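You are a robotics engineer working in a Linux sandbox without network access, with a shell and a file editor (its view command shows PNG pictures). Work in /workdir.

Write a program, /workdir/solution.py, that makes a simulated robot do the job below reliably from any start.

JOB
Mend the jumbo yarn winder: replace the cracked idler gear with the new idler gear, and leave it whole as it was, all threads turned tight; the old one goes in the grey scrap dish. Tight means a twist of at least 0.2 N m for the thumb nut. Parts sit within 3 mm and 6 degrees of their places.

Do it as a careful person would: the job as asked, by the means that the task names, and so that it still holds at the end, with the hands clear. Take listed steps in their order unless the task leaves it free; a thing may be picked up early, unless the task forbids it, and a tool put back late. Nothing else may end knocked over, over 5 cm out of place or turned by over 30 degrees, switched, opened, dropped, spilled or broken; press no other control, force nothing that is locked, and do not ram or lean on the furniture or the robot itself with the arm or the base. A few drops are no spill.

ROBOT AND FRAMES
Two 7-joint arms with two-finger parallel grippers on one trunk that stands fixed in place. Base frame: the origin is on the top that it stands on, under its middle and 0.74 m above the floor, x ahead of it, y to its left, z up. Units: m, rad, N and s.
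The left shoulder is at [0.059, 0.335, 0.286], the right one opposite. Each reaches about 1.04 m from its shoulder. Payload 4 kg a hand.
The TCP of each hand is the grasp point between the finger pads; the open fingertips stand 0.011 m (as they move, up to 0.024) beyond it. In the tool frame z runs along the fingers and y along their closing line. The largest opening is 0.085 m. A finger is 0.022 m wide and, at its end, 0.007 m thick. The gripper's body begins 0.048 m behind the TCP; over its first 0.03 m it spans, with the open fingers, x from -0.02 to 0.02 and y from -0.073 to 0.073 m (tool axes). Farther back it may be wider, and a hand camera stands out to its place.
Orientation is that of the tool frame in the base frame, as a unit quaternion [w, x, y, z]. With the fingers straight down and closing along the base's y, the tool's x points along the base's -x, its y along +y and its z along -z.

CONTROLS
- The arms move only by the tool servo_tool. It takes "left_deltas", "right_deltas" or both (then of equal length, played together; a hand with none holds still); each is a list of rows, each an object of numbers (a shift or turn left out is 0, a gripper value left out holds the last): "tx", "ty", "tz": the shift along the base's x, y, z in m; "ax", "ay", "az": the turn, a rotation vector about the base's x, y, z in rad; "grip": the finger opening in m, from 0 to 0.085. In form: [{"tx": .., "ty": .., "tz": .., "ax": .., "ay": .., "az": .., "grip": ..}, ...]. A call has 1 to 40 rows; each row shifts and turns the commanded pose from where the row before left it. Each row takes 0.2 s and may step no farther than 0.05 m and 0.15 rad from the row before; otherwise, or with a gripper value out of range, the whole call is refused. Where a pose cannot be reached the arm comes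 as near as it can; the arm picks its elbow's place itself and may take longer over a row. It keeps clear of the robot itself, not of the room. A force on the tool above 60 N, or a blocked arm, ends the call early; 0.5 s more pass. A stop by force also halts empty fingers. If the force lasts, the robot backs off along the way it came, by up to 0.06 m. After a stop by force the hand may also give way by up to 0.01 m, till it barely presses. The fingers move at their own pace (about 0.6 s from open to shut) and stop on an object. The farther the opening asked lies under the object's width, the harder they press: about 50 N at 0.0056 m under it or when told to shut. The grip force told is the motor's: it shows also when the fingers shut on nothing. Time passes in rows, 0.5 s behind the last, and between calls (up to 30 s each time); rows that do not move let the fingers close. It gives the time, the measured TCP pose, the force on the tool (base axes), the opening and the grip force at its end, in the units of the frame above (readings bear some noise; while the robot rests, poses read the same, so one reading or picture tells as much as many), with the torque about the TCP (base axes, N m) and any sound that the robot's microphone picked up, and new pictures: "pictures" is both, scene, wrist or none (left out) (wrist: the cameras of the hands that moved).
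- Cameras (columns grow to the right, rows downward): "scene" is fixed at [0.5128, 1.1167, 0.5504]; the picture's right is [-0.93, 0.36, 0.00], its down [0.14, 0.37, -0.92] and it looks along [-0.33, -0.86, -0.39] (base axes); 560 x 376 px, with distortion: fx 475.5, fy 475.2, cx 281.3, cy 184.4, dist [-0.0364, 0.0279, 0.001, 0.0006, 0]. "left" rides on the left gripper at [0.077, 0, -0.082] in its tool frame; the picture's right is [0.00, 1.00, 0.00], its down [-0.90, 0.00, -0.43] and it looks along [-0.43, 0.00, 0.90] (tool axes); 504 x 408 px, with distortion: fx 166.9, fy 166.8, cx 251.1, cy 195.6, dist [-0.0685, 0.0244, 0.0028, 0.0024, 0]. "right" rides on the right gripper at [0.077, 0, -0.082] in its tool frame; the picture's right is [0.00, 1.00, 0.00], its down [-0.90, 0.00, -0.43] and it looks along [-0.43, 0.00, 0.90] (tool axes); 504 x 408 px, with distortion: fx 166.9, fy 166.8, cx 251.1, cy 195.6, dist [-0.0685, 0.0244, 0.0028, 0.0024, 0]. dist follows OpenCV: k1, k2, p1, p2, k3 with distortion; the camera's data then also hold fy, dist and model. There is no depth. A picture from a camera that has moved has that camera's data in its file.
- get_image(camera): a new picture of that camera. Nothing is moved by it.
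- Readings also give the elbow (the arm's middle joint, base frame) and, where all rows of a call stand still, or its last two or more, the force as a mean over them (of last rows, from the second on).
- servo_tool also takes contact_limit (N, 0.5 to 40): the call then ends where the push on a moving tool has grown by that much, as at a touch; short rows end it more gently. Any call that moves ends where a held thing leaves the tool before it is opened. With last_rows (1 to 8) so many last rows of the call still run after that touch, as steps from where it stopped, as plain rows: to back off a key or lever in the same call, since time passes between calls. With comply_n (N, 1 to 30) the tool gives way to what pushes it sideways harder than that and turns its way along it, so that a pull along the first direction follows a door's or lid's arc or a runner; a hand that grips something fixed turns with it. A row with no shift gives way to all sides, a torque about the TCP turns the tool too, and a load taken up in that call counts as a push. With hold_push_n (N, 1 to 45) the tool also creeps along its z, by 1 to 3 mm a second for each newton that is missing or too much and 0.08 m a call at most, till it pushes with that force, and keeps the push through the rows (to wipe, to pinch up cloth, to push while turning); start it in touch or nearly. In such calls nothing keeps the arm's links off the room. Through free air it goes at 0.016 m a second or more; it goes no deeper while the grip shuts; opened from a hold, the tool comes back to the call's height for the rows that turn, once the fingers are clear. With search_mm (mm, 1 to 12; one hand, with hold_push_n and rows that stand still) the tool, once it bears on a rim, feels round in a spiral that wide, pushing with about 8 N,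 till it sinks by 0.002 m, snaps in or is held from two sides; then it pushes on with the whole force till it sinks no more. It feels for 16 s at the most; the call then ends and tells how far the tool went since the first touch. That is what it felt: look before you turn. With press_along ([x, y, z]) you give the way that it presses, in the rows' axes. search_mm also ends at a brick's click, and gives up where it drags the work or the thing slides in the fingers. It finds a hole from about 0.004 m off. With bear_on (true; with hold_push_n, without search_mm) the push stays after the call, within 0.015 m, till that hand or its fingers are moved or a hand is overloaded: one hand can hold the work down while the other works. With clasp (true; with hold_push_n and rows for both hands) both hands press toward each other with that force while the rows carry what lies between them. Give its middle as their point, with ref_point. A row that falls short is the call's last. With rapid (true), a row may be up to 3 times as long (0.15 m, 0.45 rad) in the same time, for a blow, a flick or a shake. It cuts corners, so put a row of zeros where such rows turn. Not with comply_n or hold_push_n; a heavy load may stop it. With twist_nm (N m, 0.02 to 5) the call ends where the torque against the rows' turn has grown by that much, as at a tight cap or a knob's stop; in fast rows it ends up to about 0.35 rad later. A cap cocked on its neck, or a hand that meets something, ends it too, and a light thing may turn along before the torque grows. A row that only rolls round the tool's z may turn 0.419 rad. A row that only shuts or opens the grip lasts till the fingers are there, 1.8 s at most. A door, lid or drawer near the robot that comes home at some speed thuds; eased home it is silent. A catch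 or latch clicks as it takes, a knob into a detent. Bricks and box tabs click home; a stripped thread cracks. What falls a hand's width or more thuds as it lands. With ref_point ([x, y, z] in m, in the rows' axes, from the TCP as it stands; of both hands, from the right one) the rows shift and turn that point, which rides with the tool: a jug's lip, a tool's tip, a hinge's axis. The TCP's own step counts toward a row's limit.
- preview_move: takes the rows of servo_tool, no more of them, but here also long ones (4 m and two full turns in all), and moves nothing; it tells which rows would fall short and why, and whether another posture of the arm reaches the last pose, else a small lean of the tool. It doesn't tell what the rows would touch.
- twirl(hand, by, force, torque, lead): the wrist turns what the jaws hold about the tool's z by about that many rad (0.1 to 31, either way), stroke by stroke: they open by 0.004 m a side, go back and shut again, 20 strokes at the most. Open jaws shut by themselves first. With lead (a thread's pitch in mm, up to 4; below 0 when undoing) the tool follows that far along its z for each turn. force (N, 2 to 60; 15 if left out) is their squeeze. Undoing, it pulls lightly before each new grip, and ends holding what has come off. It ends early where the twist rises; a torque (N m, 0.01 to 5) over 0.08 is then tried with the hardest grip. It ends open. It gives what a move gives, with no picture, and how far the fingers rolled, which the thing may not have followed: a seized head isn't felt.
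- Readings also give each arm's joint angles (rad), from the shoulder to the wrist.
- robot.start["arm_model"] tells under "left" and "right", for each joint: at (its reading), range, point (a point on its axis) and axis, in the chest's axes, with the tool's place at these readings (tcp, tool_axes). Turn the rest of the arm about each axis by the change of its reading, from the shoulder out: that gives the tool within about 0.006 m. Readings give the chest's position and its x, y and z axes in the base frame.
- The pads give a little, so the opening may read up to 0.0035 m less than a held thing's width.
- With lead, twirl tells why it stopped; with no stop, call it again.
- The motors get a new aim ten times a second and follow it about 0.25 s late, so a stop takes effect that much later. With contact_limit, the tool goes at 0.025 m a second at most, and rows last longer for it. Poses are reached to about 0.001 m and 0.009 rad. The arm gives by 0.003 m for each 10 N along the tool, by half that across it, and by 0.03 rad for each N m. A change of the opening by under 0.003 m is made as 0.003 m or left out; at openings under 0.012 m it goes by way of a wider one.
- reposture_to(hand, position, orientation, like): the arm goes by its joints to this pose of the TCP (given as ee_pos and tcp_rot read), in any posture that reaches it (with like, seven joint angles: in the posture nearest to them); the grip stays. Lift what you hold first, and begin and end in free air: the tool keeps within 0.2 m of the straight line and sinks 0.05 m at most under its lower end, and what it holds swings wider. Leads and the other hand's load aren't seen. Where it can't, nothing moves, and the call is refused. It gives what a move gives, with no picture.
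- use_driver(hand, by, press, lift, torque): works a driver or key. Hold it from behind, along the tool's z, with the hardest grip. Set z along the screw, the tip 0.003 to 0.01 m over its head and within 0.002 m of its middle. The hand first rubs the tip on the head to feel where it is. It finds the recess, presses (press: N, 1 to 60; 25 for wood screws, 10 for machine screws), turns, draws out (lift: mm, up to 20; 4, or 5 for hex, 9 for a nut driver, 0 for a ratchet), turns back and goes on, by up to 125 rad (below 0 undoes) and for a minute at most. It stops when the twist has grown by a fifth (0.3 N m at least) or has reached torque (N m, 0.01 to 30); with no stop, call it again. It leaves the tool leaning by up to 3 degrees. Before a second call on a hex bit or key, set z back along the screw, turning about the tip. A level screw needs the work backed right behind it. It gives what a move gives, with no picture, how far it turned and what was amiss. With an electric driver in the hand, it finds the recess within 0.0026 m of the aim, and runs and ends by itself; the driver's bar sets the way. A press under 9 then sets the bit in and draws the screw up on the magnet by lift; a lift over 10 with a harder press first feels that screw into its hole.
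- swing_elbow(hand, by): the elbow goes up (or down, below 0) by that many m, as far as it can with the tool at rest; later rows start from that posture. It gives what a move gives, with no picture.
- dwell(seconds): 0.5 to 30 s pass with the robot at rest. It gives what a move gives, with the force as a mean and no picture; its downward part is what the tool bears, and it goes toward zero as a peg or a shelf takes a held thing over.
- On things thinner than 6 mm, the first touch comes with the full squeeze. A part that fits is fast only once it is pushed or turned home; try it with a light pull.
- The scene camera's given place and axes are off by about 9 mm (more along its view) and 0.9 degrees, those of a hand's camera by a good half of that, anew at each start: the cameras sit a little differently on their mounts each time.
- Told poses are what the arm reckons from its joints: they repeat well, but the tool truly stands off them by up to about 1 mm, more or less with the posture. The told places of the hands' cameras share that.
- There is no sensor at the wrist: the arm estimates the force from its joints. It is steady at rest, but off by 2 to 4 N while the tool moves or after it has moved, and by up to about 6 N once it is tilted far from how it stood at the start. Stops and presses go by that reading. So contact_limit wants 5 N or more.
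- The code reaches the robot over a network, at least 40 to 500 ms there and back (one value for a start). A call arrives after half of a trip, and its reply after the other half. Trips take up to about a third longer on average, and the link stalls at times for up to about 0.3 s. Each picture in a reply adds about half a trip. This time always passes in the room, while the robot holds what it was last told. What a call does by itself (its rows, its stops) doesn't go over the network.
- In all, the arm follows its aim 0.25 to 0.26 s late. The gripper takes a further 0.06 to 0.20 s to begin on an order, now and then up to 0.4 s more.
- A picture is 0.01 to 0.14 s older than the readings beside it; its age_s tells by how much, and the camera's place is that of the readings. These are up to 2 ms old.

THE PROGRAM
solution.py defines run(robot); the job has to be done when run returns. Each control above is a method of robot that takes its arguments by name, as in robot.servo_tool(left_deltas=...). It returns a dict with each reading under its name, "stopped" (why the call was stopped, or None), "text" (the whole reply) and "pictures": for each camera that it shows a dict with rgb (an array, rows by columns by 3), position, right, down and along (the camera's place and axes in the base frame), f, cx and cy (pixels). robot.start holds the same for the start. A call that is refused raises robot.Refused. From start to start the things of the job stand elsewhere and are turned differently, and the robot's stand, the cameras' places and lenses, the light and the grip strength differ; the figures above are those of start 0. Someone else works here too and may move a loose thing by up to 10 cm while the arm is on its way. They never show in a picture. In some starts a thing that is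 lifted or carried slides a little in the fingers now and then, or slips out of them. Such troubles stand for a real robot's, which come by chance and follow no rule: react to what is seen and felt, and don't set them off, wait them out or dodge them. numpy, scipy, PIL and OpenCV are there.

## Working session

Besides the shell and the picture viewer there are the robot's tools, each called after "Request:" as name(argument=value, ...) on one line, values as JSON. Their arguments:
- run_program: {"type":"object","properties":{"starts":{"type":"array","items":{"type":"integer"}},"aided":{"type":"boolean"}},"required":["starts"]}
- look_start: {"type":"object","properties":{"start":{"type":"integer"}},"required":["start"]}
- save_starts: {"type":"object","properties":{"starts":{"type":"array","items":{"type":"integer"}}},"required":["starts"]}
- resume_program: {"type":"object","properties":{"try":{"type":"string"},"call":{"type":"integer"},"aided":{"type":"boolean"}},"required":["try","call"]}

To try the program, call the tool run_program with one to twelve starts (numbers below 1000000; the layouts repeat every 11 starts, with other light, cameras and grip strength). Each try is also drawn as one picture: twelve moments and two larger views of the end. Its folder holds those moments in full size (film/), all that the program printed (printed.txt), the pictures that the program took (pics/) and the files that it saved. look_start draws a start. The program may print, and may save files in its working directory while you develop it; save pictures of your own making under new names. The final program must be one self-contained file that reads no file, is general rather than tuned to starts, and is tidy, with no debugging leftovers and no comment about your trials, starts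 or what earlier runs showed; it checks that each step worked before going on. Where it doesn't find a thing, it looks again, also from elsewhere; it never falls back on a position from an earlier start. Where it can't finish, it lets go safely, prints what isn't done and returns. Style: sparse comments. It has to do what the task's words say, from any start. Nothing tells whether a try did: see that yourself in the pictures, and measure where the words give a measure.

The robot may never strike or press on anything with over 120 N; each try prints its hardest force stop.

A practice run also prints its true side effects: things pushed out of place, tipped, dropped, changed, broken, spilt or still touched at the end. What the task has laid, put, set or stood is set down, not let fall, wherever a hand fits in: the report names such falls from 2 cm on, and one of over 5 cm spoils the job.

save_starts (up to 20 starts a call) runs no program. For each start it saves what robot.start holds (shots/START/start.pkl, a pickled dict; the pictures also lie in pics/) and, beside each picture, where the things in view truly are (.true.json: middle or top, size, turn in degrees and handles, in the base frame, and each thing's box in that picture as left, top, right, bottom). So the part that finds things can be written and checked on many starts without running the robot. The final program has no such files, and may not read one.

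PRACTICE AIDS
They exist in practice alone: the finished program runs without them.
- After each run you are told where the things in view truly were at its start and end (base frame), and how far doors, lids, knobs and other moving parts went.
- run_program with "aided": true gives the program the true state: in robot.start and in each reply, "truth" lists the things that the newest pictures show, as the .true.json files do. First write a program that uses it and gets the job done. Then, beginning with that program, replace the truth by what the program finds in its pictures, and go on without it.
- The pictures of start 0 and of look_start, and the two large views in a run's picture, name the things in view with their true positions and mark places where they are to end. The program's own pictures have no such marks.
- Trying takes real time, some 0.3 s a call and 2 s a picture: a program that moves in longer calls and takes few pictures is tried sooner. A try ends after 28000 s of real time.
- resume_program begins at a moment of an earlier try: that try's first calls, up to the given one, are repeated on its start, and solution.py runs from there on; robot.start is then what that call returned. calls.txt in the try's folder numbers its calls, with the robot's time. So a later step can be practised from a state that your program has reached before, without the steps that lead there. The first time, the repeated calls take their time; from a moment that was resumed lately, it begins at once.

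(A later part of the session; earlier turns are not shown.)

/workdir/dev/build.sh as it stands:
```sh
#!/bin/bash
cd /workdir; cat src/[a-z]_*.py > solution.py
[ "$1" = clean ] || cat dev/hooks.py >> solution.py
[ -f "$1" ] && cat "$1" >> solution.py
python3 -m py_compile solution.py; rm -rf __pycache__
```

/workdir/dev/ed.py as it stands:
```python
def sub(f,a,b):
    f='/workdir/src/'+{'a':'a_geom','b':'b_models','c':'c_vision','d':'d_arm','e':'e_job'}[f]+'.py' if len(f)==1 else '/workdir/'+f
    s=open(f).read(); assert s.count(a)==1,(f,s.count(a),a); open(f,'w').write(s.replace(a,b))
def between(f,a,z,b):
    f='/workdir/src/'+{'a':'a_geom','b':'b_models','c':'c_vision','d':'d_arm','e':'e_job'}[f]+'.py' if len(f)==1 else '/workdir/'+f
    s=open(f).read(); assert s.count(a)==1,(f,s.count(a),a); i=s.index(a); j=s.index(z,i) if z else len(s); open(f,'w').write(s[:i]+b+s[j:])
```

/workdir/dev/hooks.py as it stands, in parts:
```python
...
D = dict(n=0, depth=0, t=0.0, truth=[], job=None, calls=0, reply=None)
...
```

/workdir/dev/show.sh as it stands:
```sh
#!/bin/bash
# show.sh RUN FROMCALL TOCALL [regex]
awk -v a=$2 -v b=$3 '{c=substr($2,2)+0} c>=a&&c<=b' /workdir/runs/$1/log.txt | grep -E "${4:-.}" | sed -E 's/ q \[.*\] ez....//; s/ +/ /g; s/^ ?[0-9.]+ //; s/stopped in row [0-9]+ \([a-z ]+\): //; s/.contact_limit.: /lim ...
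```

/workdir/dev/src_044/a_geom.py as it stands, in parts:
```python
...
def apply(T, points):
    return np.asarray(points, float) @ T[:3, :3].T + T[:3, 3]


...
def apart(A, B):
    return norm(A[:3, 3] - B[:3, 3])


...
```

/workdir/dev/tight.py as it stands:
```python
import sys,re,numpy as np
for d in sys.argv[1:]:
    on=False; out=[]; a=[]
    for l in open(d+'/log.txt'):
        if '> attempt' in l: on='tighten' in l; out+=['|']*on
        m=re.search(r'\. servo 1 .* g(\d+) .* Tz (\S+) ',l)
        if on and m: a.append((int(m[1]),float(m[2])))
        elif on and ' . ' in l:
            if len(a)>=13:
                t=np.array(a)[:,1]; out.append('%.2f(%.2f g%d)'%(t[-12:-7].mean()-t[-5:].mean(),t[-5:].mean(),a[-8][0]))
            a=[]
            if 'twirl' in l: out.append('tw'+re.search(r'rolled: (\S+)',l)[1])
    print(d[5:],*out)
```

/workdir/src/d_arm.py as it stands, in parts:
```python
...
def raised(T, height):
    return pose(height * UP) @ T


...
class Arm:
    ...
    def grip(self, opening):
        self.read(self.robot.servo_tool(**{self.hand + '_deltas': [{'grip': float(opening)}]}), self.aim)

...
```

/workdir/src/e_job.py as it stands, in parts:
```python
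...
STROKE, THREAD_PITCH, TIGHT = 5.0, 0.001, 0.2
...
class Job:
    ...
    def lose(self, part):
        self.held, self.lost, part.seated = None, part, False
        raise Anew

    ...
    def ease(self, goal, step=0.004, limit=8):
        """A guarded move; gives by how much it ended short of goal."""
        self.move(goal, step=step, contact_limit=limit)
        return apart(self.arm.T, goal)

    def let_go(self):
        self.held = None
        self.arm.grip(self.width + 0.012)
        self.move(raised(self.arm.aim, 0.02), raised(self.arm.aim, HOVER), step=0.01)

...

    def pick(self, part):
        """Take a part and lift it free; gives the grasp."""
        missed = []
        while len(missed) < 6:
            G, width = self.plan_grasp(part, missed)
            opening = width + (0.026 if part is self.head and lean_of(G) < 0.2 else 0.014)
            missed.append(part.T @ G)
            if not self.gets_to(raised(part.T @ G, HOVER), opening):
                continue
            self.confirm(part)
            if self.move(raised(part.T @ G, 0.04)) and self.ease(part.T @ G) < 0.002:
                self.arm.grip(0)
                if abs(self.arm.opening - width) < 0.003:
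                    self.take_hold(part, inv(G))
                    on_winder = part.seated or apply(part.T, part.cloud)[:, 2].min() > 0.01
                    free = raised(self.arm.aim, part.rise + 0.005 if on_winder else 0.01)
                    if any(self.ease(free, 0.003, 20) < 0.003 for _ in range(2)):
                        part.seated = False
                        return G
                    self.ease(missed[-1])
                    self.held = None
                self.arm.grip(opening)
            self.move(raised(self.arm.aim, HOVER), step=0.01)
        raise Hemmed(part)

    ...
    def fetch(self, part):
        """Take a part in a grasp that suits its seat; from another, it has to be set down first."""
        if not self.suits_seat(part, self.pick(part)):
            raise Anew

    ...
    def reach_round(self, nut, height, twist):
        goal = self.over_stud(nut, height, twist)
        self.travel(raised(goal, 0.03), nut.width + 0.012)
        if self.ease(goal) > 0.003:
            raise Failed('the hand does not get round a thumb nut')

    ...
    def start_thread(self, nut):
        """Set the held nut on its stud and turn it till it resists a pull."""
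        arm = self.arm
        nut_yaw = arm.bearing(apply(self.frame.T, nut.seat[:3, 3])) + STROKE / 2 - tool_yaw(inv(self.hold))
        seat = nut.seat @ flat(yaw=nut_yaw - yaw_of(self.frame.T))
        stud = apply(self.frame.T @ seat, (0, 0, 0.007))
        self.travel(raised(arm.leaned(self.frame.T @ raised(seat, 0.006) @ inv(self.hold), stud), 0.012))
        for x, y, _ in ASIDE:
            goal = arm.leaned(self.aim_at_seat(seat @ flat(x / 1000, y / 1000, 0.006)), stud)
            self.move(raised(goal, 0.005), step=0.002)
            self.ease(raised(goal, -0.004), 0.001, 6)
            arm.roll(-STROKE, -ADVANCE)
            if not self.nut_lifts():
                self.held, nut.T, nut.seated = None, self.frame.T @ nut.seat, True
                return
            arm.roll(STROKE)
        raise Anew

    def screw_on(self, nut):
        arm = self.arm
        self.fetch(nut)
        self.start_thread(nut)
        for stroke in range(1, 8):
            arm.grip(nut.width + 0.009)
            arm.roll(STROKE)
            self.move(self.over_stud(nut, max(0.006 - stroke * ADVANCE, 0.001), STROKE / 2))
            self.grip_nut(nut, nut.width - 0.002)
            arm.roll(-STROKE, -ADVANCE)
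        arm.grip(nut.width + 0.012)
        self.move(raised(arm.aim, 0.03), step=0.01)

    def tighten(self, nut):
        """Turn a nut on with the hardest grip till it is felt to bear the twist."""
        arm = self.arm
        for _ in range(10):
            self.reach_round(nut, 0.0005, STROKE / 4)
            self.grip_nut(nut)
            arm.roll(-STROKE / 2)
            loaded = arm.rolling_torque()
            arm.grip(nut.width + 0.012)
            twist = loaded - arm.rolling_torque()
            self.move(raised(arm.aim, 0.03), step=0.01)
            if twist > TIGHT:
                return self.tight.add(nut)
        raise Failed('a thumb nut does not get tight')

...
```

View /tmp/m.png

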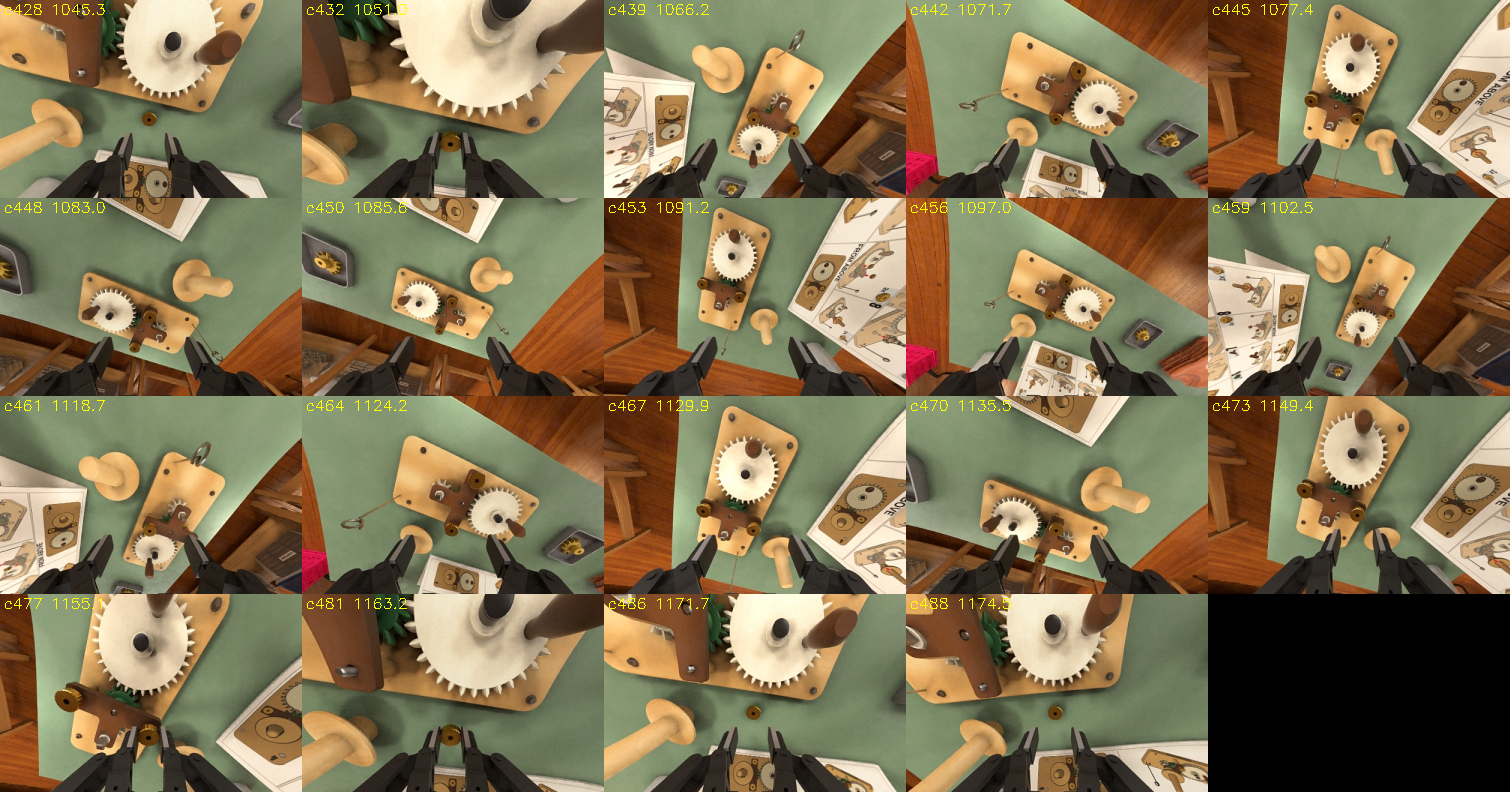

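```bash
cd /workdir && cat > dev/_e.py <<'E'
from ed import *
sub('e', """                    on_winder = part.seated or apply(part.T, part.cloud)[:, 2].min() > 0.01
                    free = raised(self.arm.aim, part.rise + 0.005 if on_winder else 0.01)
                    if any(self.ease(free, 0.003, 20) < 0.003 for _ in range(2)):
                        part.seated = False
                        return G
                    self.ease(missed[-1])
                    self.held = None
""", """                    if self.comes_free(part):
                        return G
""")
sub('e', """    def pick(self, part):
""", """    def comes_free(self, part):
        \"\"\"Lift the held part off what it rests on; if it doesn't come, lower the hand again.\"\"\"
        low, seat = self.arm.aim, self.frame.T @ part.seat
        on_winder = part.seated or apply(part.T, part.cloud)[:, 2].min() > 0.01
        if any(self.ease(raised(low, part.rise + 0.005 if on_winder else 0.01), 0.003, 20) < 0.003 for _ in range(2)):
            part.seated = False
            return True
        self.ease(low)
        self.held = None
        if part in self.nuts and apart(part.T, seat) < 0.008:  # it has caught the thread
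            self.let_go()
            self.reach_round(part, 0.005, -STROKE / 2)
            self.run_down(part)
            raise Anew
        return False

    def pick(self, part):
""")
sub('e', """                self.held, nut.T, nut.seated = None, self.frame.T @ nut.seat, True
                return
""", """                return
""")
sub('e', """    def screw_on(self, nut):
        arm = self.arm
        self.fetch(nut)
        self.start_thread(nut)
""", """    def run_down(self, nut):
        \"\"\"Turn a started nut down its thread with a light grip.\"\"\"
        arm = self.arm
        self.held, nut.T, nut.seated = None, self.frame.T @ nut.seat, True
""")
sub('e', """    def tighten(self, nut):
""", """    def screw_on(self, nut):
        self.fetch(nut)
        self.start_thread(nut)
        self.run_down(nut)

    def tighten(self, nut):
""")
E
dev/py dev/_e.py; cat > dev/x_thread.py <<'E'
_rd=Job.run_down
def rd(self,nut):
    if not D.get('did'):
        D['did']=1; self.arm.grip(0.04); self.lose(nut)
    return _rd(self,nut)
Job.run_down=rd
E
dev/py dev/resume.py 044_start425 13 dev/x_thread.py
```

```text
resume 044_start425 call 293
```

Request:
resume_program(try="044_start425", call=293, aided=true)

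```text
start 425: the program ran to its end; ended at 1076 s after 241 calls; force stops 0; side effects: none; picture: runs/054_start425/film.png
truly, at the start (base frame, m): crank wheel middle [0.47, 0.1, 0.054], turned 90.0 degrees; spindle gear middle [0.47, 0.233, 0.05], turned 108.0 degrees; idler gear middle [0.493, -0.068, 0.014], turned 147.0 degrees; gear bridge middle [0.47, 0.211, 0.055], turned 90.0 degrees; winding head middle [0.47, 0.234, 0.125], turned 108.0 degrees; axle cap middle [0.47, 0.1, 0.051], turned 90.0 degrees; thumb nut middle [0.52, 0.187, 0.068], turned 90.0 degrees; thumb nut middle [0.42, 0.187, 0.068], turned 90.0 degrees; cracked idler gear middle [0.468, 0.187, 0.035], turned 90.0 degrees; grey scrap dish top [0.47, -0.19, 0.003], turned 90.0 degrees; winder leaflet middle [0.187, 0.025, 0.133], turned 98.0 degrees
truly, at the end (base frame, m): crank wheel middle [0.47, 0.1, 0.054], turned 90.0 degrees; idler gear middle [0.47, 0.187, 0.035], turned 90.0 degrees; gear bridge middle [0.47, 0.211, 0.055], turned 90.0 degrees; winding head middle [0.47, 0.234, 0.125], turned 106.0 degrees; axle cap middle [0.47, 0.1, 0.051], turned 90.0 degrees; thumb nut middle [0.52, 0.187, 0.068], turned -168.0 degrees; thumb nut middle [0.42, 0.187, 0.068], turned -144.0 degrees; cracked idler gear middle [0.47, -0.189, 0.018], turned 71.0 degrees; grey scrap dish top [0.47, -0.19, 0.003], turned 90.0 degrees; grey scrap dish middle [0.47, -0.19, 0.011], turned 90.0 degrees; winder leaflet middle [0.187, 0.025, 0.133], turned 98.0 degrees; folded orange t-shirt middle [0.454, -0.493, 0.052], turned 90.0 degrees; folded orange t-shirt middle [0.452, -0.5, 0.031], turned 91.0 degrees; folded orange t-shirt middle [0.464, -0.494, 0.01],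 turned 89.0 degrees
t 1075.6 looks 33
```

```bash
cd /workdir && W=150 dev/show.sh 054_start425 309 366 '!!|any_pose|attempt|comes_free|run_down|< ease|is_on_seat'; dev/py dev/tight.py runs/054* runs/053* runs/047*; dev/build.sh; sed -n '/def gets_to/,/def travel/p' src/e_job.py
```

```text
c309 < ease 0.007959 
c311 !! screw_on Anew()
c311 > attempt recover 
c312 > is_on_seat thumb nut 
c323 < is_on_seat False 
c334 # any_pose thumb nut [v7,v8,v9,v10] [0.5213 0.1871 0.07 ] 1.07 [0.5214 0.1869 0.0729] tilt 0 TRUE d=[ 1.2 -0.1 -0.5] y-79 t0
c334 # any_pose thumb nut [v7,v8,v9,v10] [ 0.4773 -0.1129 0.07 ] -0.12 [ 0.4801 -0.1236 0.0601] tilt 128 TRUE d=[ 71.3 -89.6 52.5] y-167 t0
c334 # any_pose thumb nut [v7,v8,v9,v10] [0.5693 0.4831 0.055 ] -0.42 [0.5797 0.4931 0.0431] tilt 75 TRUE d=[ 59.7 305.7 -30.2] y-79 t0
c334 # any_pose thumb nut [v7,v8,v9,v10] [0.4653 0.2111 0.055 ] 0.41 [0.4673 0.2133 0.0581] tilt 72 TRUE d=[-52.8 25.9 -15.2] y-79 t0
c334 # any_pose thumb nut [v7,v8,v9,v10] [0.2493 0.2351 0.01 ] 0.64 [0.2398 0.2364 0.0073] tilt 180 TRUE d=[-280.3 49.4 -65.3] y-79 t0
c334 # any_pose thumb nut [v7,v8,v9,v10] [0.4373 0.4831 0.055 ] -0.38 [0.4347 0.4919 0.0407] tilt 68 TRUE d=[-85.7 304.6 -32.4] y-79 t0
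c334 # any_pose thumb nut [v7,v8,v9,v10] [0.5213 0.1871 0.05 ] 1.05 [0.5213 0.1869 0.0728] tilt 0 TRUE d=[ 1.1 -0.1 -0.6] y-79 t0
c345 # any_pose thumb nut [v11,v12,v13,v14] [0.5214 0.1869 0.0729] 1.18 [0.5211 0.1869 0.0735] tilt 0 TRUE d=[ 0.9 -0. 0.1] y-79 t0
c345 > attempt put_aside thumb nut 
c350 < ease 0.0004959 
c352 > comes_free thumb nut 
c353 < ease 0.013 
c354 < ease 0.013 
c355 < ease 0.0001 
c360 < ease 0.001085 
c360 > run_down thumb nut 
054_start425 | 0.35(0.06 g39) | 0.27(0.05 g38)
053_start1001 | 0.26(0.03 g42) | 0.30(0.01 g42)
047_start1001 | 0.29(0.02 g42) | 0.29(0.01 g42)
047_start1004 | 0.34(0.01 g39) | 0.18(0.09 g39) 0.29(0.02 g39)
    def gets_to(self, goal, grip=None):
        """Go to goal over whatever stands in the way; false if the arm does not arrive."""
        for again in (False, True):
            self.check_hold()
            if again and self.held:
                self.sight()
            if self.arm.wound_up() and (again or not self.held):
                self.rise(0.36)
                self.arm.unwind()
            poses, body = self.path(goal, grip), apply(goal, hand_cloud(self.arm.opening))
            wary = again or self.bench.clearance(self.bench.clutter, body, table=False) < 0
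            for k in range(0, len(poses), 14):
                arrived = self.move(*poses[k:k + 14], step=0.04, grip=grip, **({'contact_limit': 15} if wary else {}))
                if self.arm.stopped:
                    break
                self.check_hold()
                self.arm.keep_elbow_up()
            if arrived:
                return True
        return False

    def travel(self, goal, grip=None):
```

Request:
run_program(starts=[500,501,502,503,504,505,506,507,508,509,510,511], aided=true)

```text
start 500: the program ran to its end; ended at 886 s after 414 calls; force stops 0; side effects: none; picture: runs/055_start500/film.png
truly, at the start (base frame, m): crank wheel middle [0.47, 0.1, 0.054], turned 90.0 degrees; spindle gear middle [0.47, 0.233, 0.05], turned 108.0 degrees; idler gear middle [0.422, -0.06, 0.014], turned 81.0 degrees; gear bridge middle [0.47, 0.211, 0.055], turned 90.0 degrees; winding head middle [0.47, 0.234, 0.125], turned 108.0 degrees; axle cap middle [0.47, 0.1, 0.051], turned 90.0 degrees; thumb nut middle [0.52, 0.187, 0.068], turned 90.0 degrees; thumb nut middle [0.42, 0.187, 0.068], turned 90.0 degrees; cracked idler gear middle [0.468, 0.187, 0.035], turned 90.0 degrees; grey scrap dish top [0.47, -0.19, 0.003], turned 90.0 degrees; winder leaflet middle [0.199, -0.017, 0.133], turned 102.0 degrees; grey scrap dish middle [0.47, -0.19, 0.011], turned 90.0 degrees
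truly, at the end (base frame, m): crank wheel middle [0.47, 0.1, 0.054], turned 90.0 degrees; spindle gear middle [0.47, 0.233, 0.05], turned 108.0 degrees; idler gear middle [0.47, 0.187, 0.035], turned 35.0 degrees; gear bridge middle [0.47, 0.211, 0.055], turned 90.0 degrees; winding head middle [0.47, 0.234, 0.125], turned 108.0 degrees; axle cap middle [0.47, 0.1, 0.051], turned 90.0 degrees; thumb nut middle [0.52, 0.187, 0.068], turned -140.0 degrees; thumb nut middle [0.42, 0.187, 0.068], turned -145.0 degrees; cracked idler gear middle [0.469, -0.189, 0.018], turned 71.0 degrees; grey scrap dish top [0.47, -0.19, 0.003], turned 90.0 degrees; grey scrap dish middle [0.47, -0.19, 0.011], turned 90.0 degrees; winder leaflet middle [0.199, -0.017, 0.133], turned 102.0 degrees; folded orange t-shirt middle [0.454, -0.493, 0.052], turned 90.0 degrees; folded orange t-shirt middle [0.452, -0.5, 0.031], turned 91.0 degrees; folded orange t-shirt middle [0.464, -0.494, 0.01], turned 89.0 degrees
t 884.2 looks 58

start 501: the program ran to its end; ended at 960 s after 423 calls; force stops 0; side effects: none; picture: runs/055_start501/film.png
truly, at the start (base frame, m): crank wheel middle [0.22, 0.45, 0.054], turned 90.0 degrees; spindle gear middle [0.22, 0.583, 0.05], turned 108.0 degrees; idler gear middle [0.306, 0.287, 0.014], turned 43.0 degrees; gear bridge middle [0.22, 0.561, 0.055], turned 90.0 degrees; winding head middle [0.22, 0.584, 0.125], turned 108.0 degrees; axle cap middle [0.22, 0.45, 0.051], turned 90.0 degrees; thumb nut middle [0.27, 0.537, 0.068], turned 90.0 degrees; thumb nut middle [0.17, 0.537, 0.068], turned 90.0 degrees; cracked idler gear middle [0.218, 0.537, 0.035], turned 90.0 degrees; grey scrap dish top [0.172, 0.227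, 0.003], turned -93.0 degrees
truly, at the end (base frame, m): crank wheel middle [0.22, 0.45, 0.054], turned 90.0 degrees; spindle gear middle [0.22, 0.583, 0.05], turned 107.0 degrees; idler gear middle [0.22, 0.536, 0.035], turned -49.0 degrees; gear bridge middle [0.22, 0.561, 0.055], turned 90.0 degrees; winding head middle [0.22, 0.584, 0.125], turned 107.0 degrees; axle cap middle [0.22, 0.45, 0.051], turned 90.0 degrees; thumb nut middle [0.27, 0.537, 0.068], turned -149.0 degrees; thumb nut middle [0.17, 0.537, 0.068], turned -6.0 degrees; cracked idler gear middle [0.173, 0.227, 0.018], turned 80.0 degrees; grey scrap dish top [0.172, 0.227, 0.003], turned -93.0 degrees; grey scrap dish middle [0.172, 0.227, 0.011], turned -93.0 degrees; winder leaflet middle [-0.159, 0.457, 0.133], turned 81.0 degrees
t 960.3 looks 58

start 502: the program ran to its end; ended at 990 s after 486 calls; force stops 0; side effects: none; picture: runs/055_start502/film.png
truly, at the start (base frame, m): crank wheel middle [0.47, 0.1, 0.054], turned 90.0 degrees; spindle gear middle [0.47, 0.233, 0.05], turned 108.0 degrees; idler gear middle [0.493, -0.068, 0.014], turned 147.0 degrees; gear bridge middle [0.47, 0.211, 0.055], turned 90.0 degrees; winding head middle [0.47, 0.234, 0.125], turned 108.0 degrees; axle cap middle [0.47, 0.1, 0.051], turned 90.0 degrees; thumb nut middle [0.52, 0.187, 0.068], turned 90.0 degrees; thumb nut middle [0.42, 0.187, 0.068], turned 90.0 degrees; cracked idler gear middle [0.468, 0.187, 0.035], turned 90.0 degrees; grey scrap dish top [0.47, -0.19, 0.003], turned 90.0 degrees; grey scrap dish middle [0.47, -0.19, 0.011], turned 90.0 degrees; winder leaflet middle [0.187, 0.025, 0.133], turned 98.0 degrees
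truly, at the end (base frame, m): crank wheel middle [0.47, 0.1, 0.054], turned 90.0 degrees; spindle gear middle [0.47, 0.233, 0.05], turned 106.0 degrees; idler gear middle [0.47, 0.187, 0.035], turned 90.0 degrees; gear bridge middle [0.47, 0.211, 0.055], turned 90.0 degrees; winding head middle [0.47, 0.234, 0.125], turned 106.0 degrees; axle cap middle [0.47, 0.1, 0.051], turned 90.0 degrees; thumb nut middle [0.52, 0.187, 0.068], turned -137.0 degrees; cracked idler gear middle [0.469, -0.189, 0.018], turned 72.0 degrees; grey scrap dish top [0.47, -0.19, 0.003], turned 90.0 degrees; grey scrap dish middle [0.47, -0.19, 0.011], turned 90.0 degrees; winder leaflet middle [0.187, 0.025, 0.133], turned 98.0 degrees; folded orange t-shirt middle [0.454, -0.493, 0.052], turned 90.0 degrees; folded orange t-shirt middle [0.452, -0.5, 0.031], turned 91.0 degrees; folded orange t-shirt middle [0.464, -0.494, 0.01], turned 89.0 degrees
t 989.2 looks 74

start 503: the program ran to its end; ended at 1041 s after 504 calls; force stops 0; side effects: none; picture: runs/055_start503/film.png
truly, at the start (base frame, m): crank wheel middle [0.22, 0.45, 0.054], turned 90.0 degrees; spindle gear middle [0.22, 0.583, 0.05], turned 108.0 degrees; idler gear middle [0.165, 0.276, 0.014], turned -75.0 degrees; gear bridge middle [0.22, 0.561, 0.055], turned 90.0 degrees; winding head middle [0.22, 0.584, 0.125], turned 108.0 degrees; axle cap middle [0.22, 0.45, 0.051], turned 90.0 degrees; thumb nut middle [0.27, 0.537, 0.068], turned 90.0 degrees; thumb nut middle [0.17, 0.537, 0.068], turned 90.0 degrees; cracked idler gear middle [0.218, 0.537, 0.035], turned 90.0 degrees; grey scrap dish top [0.22, 0.16, 0.003], turned 90.0 degrees
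truly, at the end (base frame, m): crank wheel middle [0.22, 0.45, 0.054], turned 90.0 degrees; spindle gear middle [0.22, 0.584, 0.05], turned 107.0 degrees; idler gear middle [0.22, 0.537, 0.035], turned 7.0 degrees; gear bridge middle [0.22, 0.561, 0.055], turned 90.0 degrees; winding head middle [0.22, 0.584, 0.125], turned 107.0 degrees; axle cap middle [0.22, 0.45, 0.051], turned 90.0 degrees; thumb nut middle [0.27, 0.537, 0.068], turned -146.0 degrees; cracked idler gear middle [0.219, 0.161, 0.018], turned 75.0 degrees; grey scrap dish top [0.22, 0.16, 0.003], turned 90.0 degrees; grey scrap dish middle [0.22, 0.16, 0.011], turned 90.0 degrees; folded orange t-shirt middle [0.204, -0.143, 0.052], turned 90.0 degrees; folded orange t-shirt middle [0.202, -0.15, 0.031], turned 91.0 degrees; folded orange t-shirt middle [0.214, -0.144, 0.01], turned 89.0 degrees
t 1039.5 looks 75

start 504: the program ran to its end; ended at 1219 s after 496 calls; force stops 0; side effects: none; picture: runs/055_start504/film.png
truly, at the start (base frame, m): crank wheel middle [0.22, 0.45, 0.054], turned 90.0 degrees; spindle gear middle [0.22, 0.583, 0.05], turned 108.0 degrees; idler gear middle [0.291, 0.29, 0.014], turned -136.0 degrees; gear bridge middle [0.22, 0.561, 0.055], turned 90.0 degrees; winding head middle [0.22, 0.584, 0.125], turned 108.0 degrees; axle cap middle [0.22, 0.45, 0.051], turned 90.0 degrees; thumb nut middle [0.27, 0.537, 0.068], turned 90.0 degrees; thumb nut middle [0.17, 0.537, 0.068], turned 90.0 degrees; cracked idler gear middle [0.218, 0.537, 0.035], turned 90.0 degrees; grey scrap dish top [0.22, 0.16, 0.003], turned 90.0 degrees
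truly, at the end (base frame, m): crank wheel middle [0.22, 0.45, 0.054], turned 90.0 degrees; idler gear middle [0.22, 0.537, 0.035], turned 145.0 degrees; gear bridge middle [0.22, 0.561, 0.055], turned 90.0 degrees; winding head middle [0.219, 0.584, 0.125], turned 107.0 degrees; axle cap middle [0.22, 0.45, 0.051], turned 90.0 degrees; thumb nut middle [0.27, 0.537, 0.068], turned 120.0 degrees; thumb nut middle [0.17, 0.537, 0.068], turned -130.0 degrees; cracked idler gear middle [0.219, 0.161, 0.018], turned 77.0 degrees; grey scrap dish top [0.22, 0.16, 0.003], turned 90.0 degrees; grey scrap dish middle [0.22, 0.16, 0.011], turned 90.0 degrees; folded orange t-shirt middle [0.204, -0.143, 0.052], turned 90.0 degrees; folded orange t-shirt middle [0.202, -0.15, 0.031], turned 91.0 degrees; folded orange t-shirt middle [0.214, -0.144, 0.01], turned 89.0 degrees; winder leaflet middle [-0.155, 0.395, 0.133], turned 97.0 degrees
t 1215.4 looks 81

start 505: the program ran to its end; ended at 1520 s after 717 calls; force stops 0; side effects: none; picture: runs/055_start505/film.png
truly, at the start (base frame, m): crank wheel middle [0.47, 0.1, 0.054], turned 90.0 degrees; spindle gear middle [0.47, 0.233, 0.05], turned 108.0 degrees; idler gear middle [0.363, -0.069, 0.014], turned -135.0 degrees; gear bridge middle [0.47, 0.211, 0.055], turned 90.0 degrees; winding head middle [0.47, 0.234, 0.125], turned 108.0 degrees; axle cap middle [0.47, 0.1, 0.051], turned 90.0 degrees; thumb nut middle [0.52, 0.187, 0.068], turned 90.0 degrees; thumb nut middle [0.42, 0.187, 0.068], turned 90.0 degrees; cracked idler gear middle [0.468, 0.187, 0.035], turned 90.0 degrees; grey scrap dish top [0.47, -0.19, 0.003], turned 90.0 degrees; grey scrap dish middle [0.47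, -0.19, 0.011], turned 90.0 degrees; winder leaflet middle [0.177, -0.051, 0.133], turned 85.0 degrees
truly, at the end (base frame, m): crank wheel middle [0.47, 0.1, 0.054], turned 90.0 degrees; idler gear middle [0.47, 0.187, 0.035], turned -159.0 degrees; gear bridge middle [0.47, 0.211, 0.055], turned 90.0 degrees; winding head middle [0.47, 0.234, 0.125], turned 107.0 degrees; axle cap middle [0.47, 0.1, 0.051], turned 90.0 degrees; thumb nut middle [0.52, 0.187, 0.068], turned 166.0 degrees; thumb nut middle [0.42, 0.187, 0.068], turned 141.0 degrees; cracked idler gear middle [0.471, -0.19, 0.018], turned 36.0 degrees; grey scrap dish top [0.47, -0.19, 0.003], turned 90.0 degrees; grey scrap dish middle [0.47, -0.19, 0.011], turned 90.0 degrees; winder leaflet middle [0.177, -0.051, 0.133], turned 85.0 degrees; folded orange t-shirt middle [0.454, -0.493, 0.052], turned 90.0 degrees; folded orange t-shirt middle [0.452, -0.5, 0.031], turned 91.0 degrees; folded orange t-shirt middle [0.464, -0.494, 0.01], turned 89.0 degrees
t 1519.1 looks 129

start 506: the program ran to its end; ended at 1061 s after 471 calls; force stops 0; side effects: none; picture: runs/055_start506/film.png
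truly, at the start (base frame, m): crank wheel middle [0.22, 0.45, 0.054], turned 90.0 degrees; spindle gear middle [0.22, 0.583, 0.05], turned 108.0 degrees; idler gear middle [0.165, 0.298, 0.014], turned -140.0 degrees; gear bridge middle [0.22, 0.561, 0.055], turned 90.0 degrees; winding head middle [0.22, 0.584, 0.125], turned 108.0 degrees; axle cap middle [0.22, 0.45, 0.051], turned 90.0 degrees; thumb nut middle [0.27, 0.537, 0.068], turned 90.0 degrees; thumb nut middle [0.17, 0.537, 0.068], turned 90.0 degrees; cracked idler gear middle [0.218, 0.537, 0.035], turned 90.0 degrees; grey scrap dish top [0.22, 0.16, 0.003], turned 90.0 degrees; folded orange t-shirt middle [0.204, -0.143, 0.052], turned 90.0 degrees; grey scrap dish middle [0.22, 0.16, 0.011], turned 90.0 degrees; folded orange t-shirt middle [0.202, -0.15, 0.031], turned 91.0 degrees; folded orange t-shirt middle [0.214, -0.144, 0.01], turned 89.0 degrees
truly, at the end (base frame, m): crank wheel middle [0.22, 0.45, 0.054], turned 90.0 degrees; spindle gear middle [0.22, 0.583, 0.05], turned 107.0 degrees; idler gear middle [0.22, 0.537, 0.035], turned 145.0 degrees; gear bridge middle [0.22, 0.561, 0.055], turned 90.0 degrees; winding head middle [0.219, 0.584, 0.125], turned 106.0 degrees; axle cap middle [0.22, 0.45, 0.051], turned 90.0 degrees; thumb nut middle [0.27, 0.537, 0.068], turned -169.0 degrees; cracked idler gear middle [0.216, 0.16, 0.018], turned 76.0 degrees; grey scrap dish top [0.22, 0.16, 0.003], turned 90.0 degrees; grey scrap dish middle [0.22, 0.16, 0.011], turned 90.0 degrees; folded orange t-shirt middle [0.204, -0.143, 0.052], turned 90.0 degrees; folded orange t-shirt middle [0.202, -0.15, 0.031], turned 91.0 degrees; folded orange t-shirt middle [0.214, -0.144,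 0.01], turned 89.0 degrees; winder leaflet middle [-0.19, 0.371, 0.133], turned 86.0 degrees
t 1059.6 looks 73

start 507: the program ran to its end; ended at 864 s after 451 calls; force stops 0; side effects: none; picture: runs/055_start507/film.png
truly, at the start (base frame, m): crank wheel middle [0.198, -0.368, 0.054], turned -45.0 degrees; spindle gear middle [0.292, -0.462, 0.05], turned -27.0 degrees; idler gear middle [0.43, -0.353, 0.014], turned 147.0 degrees; gear bridge middle [0.276, -0.446, 0.055], turned -45.0 degrees; winding head middle [0.293, -0.462, 0.125], turned -27.0 degrees; axle cap middle [0.198, -0.368, 0.051], turned -45.0 degrees; thumb nut middle [0.224, -0.464, 0.068], turned -45.0 degrees; thumb nut middle [0.295, -0.394, 0.068], turned -45.0 degrees; cracked idler gear middle [0.261, -0.428, 0.035], turned -45.0 degrees; grey scrap dish top [0.11, -0.169, 0.003], turned 128.0 degrees; winder leaflet middle [0.379, 0.018, 0.133], turned -38.0 degrees
truly, at the end (base frame, m): crank wheel middle [0.198, -0.368, 0.054], turned -45.0 degrees; spindle gear middle [0.292, -0.462, 0.05], turned -27.0 degrees; idler gear middle [0.259, -0.429, 0.035], turned 93.0 degrees; gear bridge middle [0.277, -0.446, 0.055], turned -45.0 degrees; winding head middle [0.293, -0.462, 0.125], turned -27.0 degrees; axle cap middle [0.198, -0.368, 0.051], turned -45.0 degrees; thumb nut middle [0.224, -0.464, 0.068], turned 101.0 degrees; thumb nut middle [0.295, -0.394, 0.068], turned 72.0 degrees; cracked idler gear middle [0.109, -0.166, 0.018], turned 54.0 degrees; grey scrap dish top [0.11, -0.169, 0.003], turned 128.0 degrees; grey scrap dish middle [0.11, -0.169, 0.011], turned 128.0 degrees; winder leaflet middle [0.379, 0.018, 0.133],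 turned -38.0 degrees; folded orange t-shirt middle [-0.21, 0.063, 0.052], turned -45.0 degrees; folded orange t-shirt middle [-0.213, 0.069, 0.031], turned -44.0 degrees; folded orange t-shirt middle [-0.218, 0.056, 0.01], turned -46.0 degrees
t 863.4 looks 58

start 508: the program ran to its end; ended at 953 s after 429 calls; force stops 0; side effects: none; picture: runs/055_start508/film.png
truly, at the start (base frame, m): crank wheel middle [0.22, 0.45, 0.054], turned 90.0 degrees; idler gear middle [0.332, 0.287, 0.014], turned -119.0 degrees; gear bridge middle [0.22, 0.561, 0.055], turned 90.0 degrees; winding head middle [0.22, 0.584, 0.125], turned 108.0 degrees; axle cap middle [0.22, 0.45, 0.051], turned 90.0 degrees; thumb nut middle [0.27, 0.537, 0.068], turned 90.0 degrees; thumb nut middle [0.17, 0.537, 0.068], turned 90.0 degrees; cracked idler gear middle [0.218, 0.537, 0.035], turned 90.0 degrees; grey scrap dish top [0.202, 0.264, 0.003], turned 173.0 degrees; folded orange t-shirt middle [0.204, -0.143, 0.052], turned 90.0 degrees; folded orange t-shirt middle [0.202, -0.15, 0.031], turned 91.0 degrees
truly, at the end (base frame, m): crank wheel middle [0.22, 0.45, 0.054], turned 90.0 degrees; idler gear middle [0.219, 0.537, 0.035], turned 173.0 degrees; gear bridge middle [0.22, 0.561, 0.055], turned 90.0 degrees; winding head middle [0.219, 0.584, 0.125], turned 108.0 degrees; axle cap middle [0.22, 0.45, 0.051], turned 90.0 degrees; thumb nut middle [0.27, 0.537, 0.068], turned 120.0 degrees; thumb nut middle [0.17, 0.537, 0.068], turned -155.0 degrees; cracked idler gear middle [0.205, 0.263, 0.018], turned 98.0 degrees; grey scrap dish top [0.202, 0.264, 0.003], turned 173.0 degrees; grey scrap dish middle [0.202, 0.264, 0.011], turned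 173.0 degrees; winder leaflet middle [-0.139, 0.387, 0.133], turned 95.0 degrees; folded orange t-shirt middle [0.204, -0.143, 0.052], turned 90.0 degrees
t 951.5 looks 58

start 509: the program ran to its end; ended at 848 s after 417 calls; force stops 0; side effects: none; picture: runs/055_start509/film.png
truly, at the start (base frame, m): crank wheel middle [0.47, 0.1, 0.054], turned 90.0 degrees; spindle gear middle [0.47, 0.233, 0.05], turned 108.0 degrees; idler gear middle [0.353, -0.029, 0.014], turned 66.0 degrees; gear bridge middle [0.47, 0.211, 0.055], turned 90.0 degrees; winding head middle [0.47, 0.234, 0.125], turned 108.0 degrees; axle cap middle [0.47, 0.1, 0.051], turned 90.0 degrees; thumb nut middle [0.52, 0.187, 0.068], turned 90.0 degrees; thumb nut middle [0.42, 0.187, 0.068], turned 90.0 degrees; cracked idler gear middle [0.468, 0.187, 0.035], turned 90.0 degrees; grey scrap dish top [0.47, -0.19, 0.003], turned 90.0 degrees; winder leaflet middle [0.159, -0.019, 0.133], turned 90.0 degrees; grey scrap dish middle [0.47, -0.19, 0.011], turned 90.0 degrees
truly, at the end (base frame, m): crank wheel middle [0.47, 0.1, 0.054], turned 90.0 degrees; idler gear middle [0.471, 0.187, 0.035], turned 34.0 degrees; gear bridge middle [0.47, 0.211, 0.055], turned 90.0 degrees; winding head middle [0.47, 0.234, 0.125], turned 108.0 degrees; thumb nut middle [0.52, 0.187, 0.068], turned -140.0 degrees; thumb nut middle [0.42, 0.187, 0.068], turned -146.0 degrees; cracked idler gear middle [0.469, -0.189, 0.018], turned 71.0 degrees; grey scrap dish top [0.47, -0.19, 0.003], turned 90.0 degrees; grey scrap dish middle [0.47, -0.19, 0.011], turned 90.0 degrees; winder leaflet middle [0.159, -0.019, 0.133], turned 90.0 degrees; folded orange t-shirt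 middle [0.454, -0.493, 0.052], turned 90.0 degrees; folded orange t-shirt middle [0.452, -0.5, 0.031], turned 91.0 degrees; folded orange t-shirt middle [0.464, -0.494, 0.01], turned 89.0 degrees
t 847.2 looks 59

start 510: the program ran to its end; ended at 890 s after 441 calls; force stops 0; side effects: none; picture: runs/055_start510/film.png
truly, at the start (base frame, m): crank wheel middle [0.22, 0.45, 0.054], turned 90.0 degrees; idler gear middle [0.352, 0.373, 0.014], turned 50.0 degrees; gear bridge middle [0.22, 0.561, 0.055], turned 90.0 degrees; winding head middle [0.22, 0.584, 0.125], turned 108.0 degrees; axle cap middle [0.22, 0.45, 0.051], turned 90.0 degrees; thumb nut middle [0.27, 0.537, 0.068], turned 90.0 degrees; thumb nut middle [0.17, 0.537, 0.068], turned 90.0 degrees; cracked idler gear middle [0.218, 0.537, 0.035], turned 90.0 degrees; grey scrap dish top [0.274, 0.214, 0.003], turned -145.0 degrees
truly, at the end (base frame, m): crank wheel middle [0.22, 0.45, 0.054], turned 90.0 degrees; idler gear middle [0.22, 0.537, 0.035], turned -49.0 degrees; gear bridge middle [0.22, 0.561, 0.055], turned 90.0 degrees; winding head middle [0.22, 0.584, 0.125], turned 107.0 degrees; axle cap middle [0.22, 0.45, 0.051], turned 90.0 degrees; thumb nut middle [0.27, 0.537, 0.068], turned -146.0 degrees; thumb nut middle [0.17, 0.537, 0.068], turned -144.0 degrees; cracked idler gear middle [0.267, 0.216, 0.018], turned 94.0 degrees; grey scrap dish top [0.274, 0.214, 0.003], turned -145.0 degrees; grey scrap dish middle [0.274, 0.214, 0.011], turned -145.0 degrees
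t 889.9 looks 58

start 511: the program ran to its end; ended at 878 s after 417 calls; force stops 0; side effects: none; picture: runs/055_start511/film.png
truly, at the start (base frame, m): crank wheel middle [0.47, 0.1, 0.054], turned 90.0 degrees; spindle gear middle [0.47, 0.233, 0.05], turned 108.0 degrees; idler gear middle [0.422, -0.06, 0.014], turned 81.0 degrees; gear bridge middle [0.47, 0.211, 0.055], turned 90.0 degrees; winding head middle [0.47, 0.234, 0.125], turned 108.0 degrees; axle cap middle [0.47, 0.1, 0.051], turned 90.0 degrees; thumb nut middle [0.52, 0.187, 0.068], turned 90.0 degrees; thumb nut middle [0.42, 0.187, 0.068], turned 90.0 degrees; cracked idler gear middle [0.468, 0.187, 0.035], turned 90.0 degrees; grey scrap dish top [0.47, -0.19, 0.003], turned 90.0 degrees; winder leaflet middle [0.199, -0.017, 0.133], turned 102.0 degrees; grey scrap dish middle [0.47, -0.19, 0.011], turned 90.0 degrees
truly, at the end (base frame, m): crank wheel middle [0.47, 0.1, 0.054], turned 90.0 degrees; idler gear middle [0.47, 0.187, 0.035], turned 35.0 degrees; gear bridge middle [0.47, 0.211, 0.055], turned 90.0 degrees; winding head middle [0.47, 0.234, 0.125], turned 108.0 degrees; axle cap middle [0.47, 0.1, 0.051], turned 90.0 degrees; thumb nut middle [0.52, 0.187, 0.068], turned -136.0 degrees; thumb nut middle [0.42, 0.187, 0.068], turned -136.0 degrees; cracked idler gear middle [0.469, -0.189, 0.018], turned 71.0 degrees; grey scrap dish top [0.47, -0.19, 0.003], turned 90.0 degrees; grey scrap dish middle [0.47, -0.19, 0.011], turned 90.0 degrees; winder leaflet middle [0.199, -0.017, 0.133], turned 102.0 degrees; folded orange t-shirt middle [0.454, -0.493, 0.052], turned 90.0 degrees; folded orange t-shirt middle [0.452, -0.5, 0.031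], turned 91.0 degrees; folded orange t-shirt middle [0.464, -0.494, 0.01], turned 89.0 degrees
t 877.6 looks 58
```

```bash
cd /workdir; dev/py dev/rec2.py runs/055* | cut -c1-260; dev/py dev/tight.py runs/055*; grep -c thud runs/055*/log.txt | tr '\n' ' '; grep -lE "blocked|passed its" runs/055*/log.txt; cat runs/055*/printed.txt | grep -v '^t '
```

```text
== 055_start500 
== 055_start501 
== 055_start502 c219!! confirm Anew() | c251!! fetch Anew() | retry
== 055_start503 slid | slid | c205!! fetch Anew() | slid | c232!! aim_at_seat Anew() | slid | slid | c259!! aim_at_seat Anew() | slid
== 055_start504 
  c92 SLIP (283.4 740.6 39.9 y-177.9 t0.4) | c93!! gets_to Anew() | plan L40 P140 W27 >105 | c133!! park Anew() | slid | 
  c233 SLIP (219.4 536.6 73.9 y-90.3 t0.3) | c234!! ease Anew()
== 055_start505 c153!! grip_nut Anew() | plan L5 P175 W27 >170 strain 0.1 | c203!! park Anew() | plan L40 P140 W27 >105 | c244!! park Anew() | 
  c282 SLIP (526.6 297.2 116.2 y-89.4 t0.3) | c283!! gets_to Anew() | plan L7 P14 W30 >3 | 
  c317 SLIP (363.4 434.1 38.4 y68.4 t13.6) | c318!! gets_to Anew() | slid | 
  c359 SLIP (470.5 -187.1 60.7 y-109.1 t2.1) | c360!! ease Anew() | slid | retry | 
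  c466 SLIP (525.9 382.6 49.3 y112.7 t0.0) | c467!! gets_to Anew()
== 055_start506 c200!! fetch Anew() | c240!! confirm Anew() | c263!! plan_rescue Hemmed('the hand does not get at the gear bridge') | make_way gear bridge 
== 055_start507 
== 055_start508 
== 055_start509 retry
== 055_start510 
== 055_start511 
055_start500 | 0.38(-0.09 g42) | 0.27(-0.04 g42)
055_start501 | 0.28(0.05 g41) | 0.35(0.06 g41)
055_start502 | 0.25(-0.04 g44) | 0.15(0.01 g44) 0.25(-0.09 g44)
055_start503 | 0.27(0.13 g48) | 0.25(0.08 g48)
055_start504 | 0.23(-0.04 g50) | 0.26(-0.07 g50)
055_start505 | 0.29(-0.02 g39) | 0.20(-0.02 g39) 0.17(0.01 g39) 0.35(-0.11 g38)
055_start506 | 0.30(0.01 g37) | 0.40(-0.05 g37)
055_start507 | 0.06(-0.09 g43) 0.16(-0.16 g43) 0.24(-0.17 g43) | 0.28(-0.25 g42)
055_start508 | 0.42(0.00 g50) | 0.43(-0.06 g49)
055_start509 | 0.35(-0.07 g41) | 0.29(-0.04 g41)
055_start510 | 0.32(0.05 g35) | 0.20(0.17 g36) 0.27(0.07 g35)
055_start511 | 0.22(0.01 g40) | 0.36(-0.03 g40)
runs/055_start500/log.txt:0 runs/055_start501/log.txt:0 runs/055_start502/log.txt:0 runs/055_start503/log.txt:0 runs/055_start504/log.txt:0 runs/055_start505/log.txt:0 runs/055_start506/log.txt:0 runs/055_start507/log.txt:0 runs/055_start508/log.txt:0 runs/055_start509/log.txt:0 runs/055_start510/log.txt:0 runs/055_start511/log.txt:0 
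```

```bash
cd /workdir && W=170 dev/show.sh 055_start505 140 153 'servo|!!|nut_lifts'; echo; grep '# step' runs/055_start507/log.txt | tail -5; grep -n "attempt tighten" runs/055_start507/log.txt
```

```text
c140 . servo 8 {lim7.5} (421.0 186.0 96.4 y121.4 t0.9) w26.9 g39 F [-0.5, -1.6, -2.2] Tz -0.06 the force on the tool changed by as much as was asked; the commanded pose n
c141 . servo 1 (421.1 185.9 96.4 y121.6 t0.8) w26.9 g39 F [0.0, -4.1, -2.4] Tz -0.07 
c141 < nut_lifts False 
c142 . servo 1 (421.1 186.0 96.4 y121.6 t0.8) w36.5 g0 F [-0.8, 0.8, -0.6] Tz -0.07 
c143 . servo 13 (419.8 188.2 96.6 y-165.2 t0.8) w36.5 g0 F [1.0, -0.6, -0.1] Tz 0.0 
c144 . servo 1 (421.3 187.8 93.6 y-165.2 t0.2) w36.5 g0 F [0.2, 0.6, -2.3] Tz -0.08 
c145 . servo 1 (421.3 187.7 93.6 y-165.2 t0.2) w27.1 g39 F [-0.1, 0.9, 0.3] Tz -0.09 
c146 . servo 13 (422.1 185.2 97.2 y121.3 t0.7) w27.1 g39 F [-1.6, -5.6, 5.6] Tz 0.03 
c146 > nut_lifts 
c147 . servo 8 {lim7.5} (421.0 187.4 102.1 y121.3 t0.1) w27.1 g39 F [-1.3, -0.2, -0.4] Tz -0.24 
c148 . servo 1 (420.8 187.6 99.0 y121.2 t0.1) w27.1 g39 F [-1.1, -0.1, 4.2] Tz -0.1 
c148 < nut_lifts False 
c149 . servo 1 (420.4 187.5 97.4 y121.2 t0.1) w35.5 g0 F [-0.5, 0.3, 1.1] Tz -0.07 
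c150 . servo 13 (421.6 188.0 97.2 y-165.1 t0.3) w35.5 g0 F [-1.4, -0.3, 0.3] Tz -0.09 
c151 . servo 1 (419.7 188.4 93.1 y-165.4 t0.2) w35.5 g0 F [1.1, -0.4, 1.0] Tz 0.12 
c152 . servo 1 (420.1 188.4 93.4 y-165.4 t0.2) w0.0 g32 F [0.8, -0.5, 0.4] Tz 0.09 
c153 . servo 1 (420.1 188.4 93.4 y-165.4 t0.2) w38.9 g0 F [0.7, -0.5, 0.4] Tz 0.09 
c153 !! grip_nut Anew()
c153 !! unscrew Anew()
c153 !! put_aside Anew()

 583.7 c278   # step 10 call 278
 699.7 c332   # step 11 call 332
 777.2 c392   # step 12 call 392
 801.4 c411   # step 13 call 411
 836.4 c433   # step 14 call 433
984: 699.7 c332 > attempt tighten thumb nut 
1077: 777.2 c392 > attempt tighten thumb nut 
```

```bash
cd /workdir && W=170 dev/show.sh 055_start506 238 266 'fit gear b|!!|OFF|attempt|make_way|plan' | head -30
```

```text
c238 > plan_grasp gear bridge [(138.5 47.2 25.3 y58.5 t0.0)] 
c238 < plan_grasp [(31.0 0.0 25.5 y0.0 t0.0),0.03] 
c240 # OFF gear bridge [-53.8 45.8 -0. ] tool [ 10.7 -69.8 -0.3] tilt 0 believed 0 v41
c240 fit gear bridge [v41] (122.2 19.5 -0.2 y58.6 t0.0) -> (121.5 24.1 -0.2 y53.4 t0.0) share 0.21 TRUE d=[ 55. -42.4 0. ] y58 t0 
c240 !! confirm Anew()
c240 !! pick Anew()
c240 !! fetch Anew()
c240 !! fit_bridge Anew()
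c240 > attempt recover 
c263 fit gear bridge [v46,v47,v48,v49] (68.3 65.8 0.0 y58.0 t0.0) -> (68.4 65.9 -0.4 y58.1 t0.0) share 0.97 TRUE d=[ 0.2 0.4 -0.2] y58 t0 
c263 > attempt fit_bridge 
c263 > plan_grasp gear bridge [] 
c263 > plan_rescue gear bridge [] 
c263 !! plan_rescue Hemmed('the hand does not get at the gear bridge')
c263 !! plan_grasp Hemmed('the hand does not get at the gear bridge')
c263 !! pick Hemmed('the hand does not get at the gear bridge')
c263 !! fetch Hemmed('the hand does not get at the gear bridge')
c263 !! fit_bridge Hemmed('the hand does not get at the gear bridge')
c263 > make_way gear bridge 
c263 > attempt fit_bridge 
c263 > plan_grasp gear bridge [] 
c263 < plan_grasp [(30.6 0.0 25.7 y0.0 t1.0),0.03] 
c265 fit gear bridge [v50] (68.4 65.9 -0.4 y58.1 t0.0) -> (68.5 65.6 -0.5 y58.1 t0.0) share 1.00 TRUE d=[ 0.3 0.2 -0.2] y58 t0 
```

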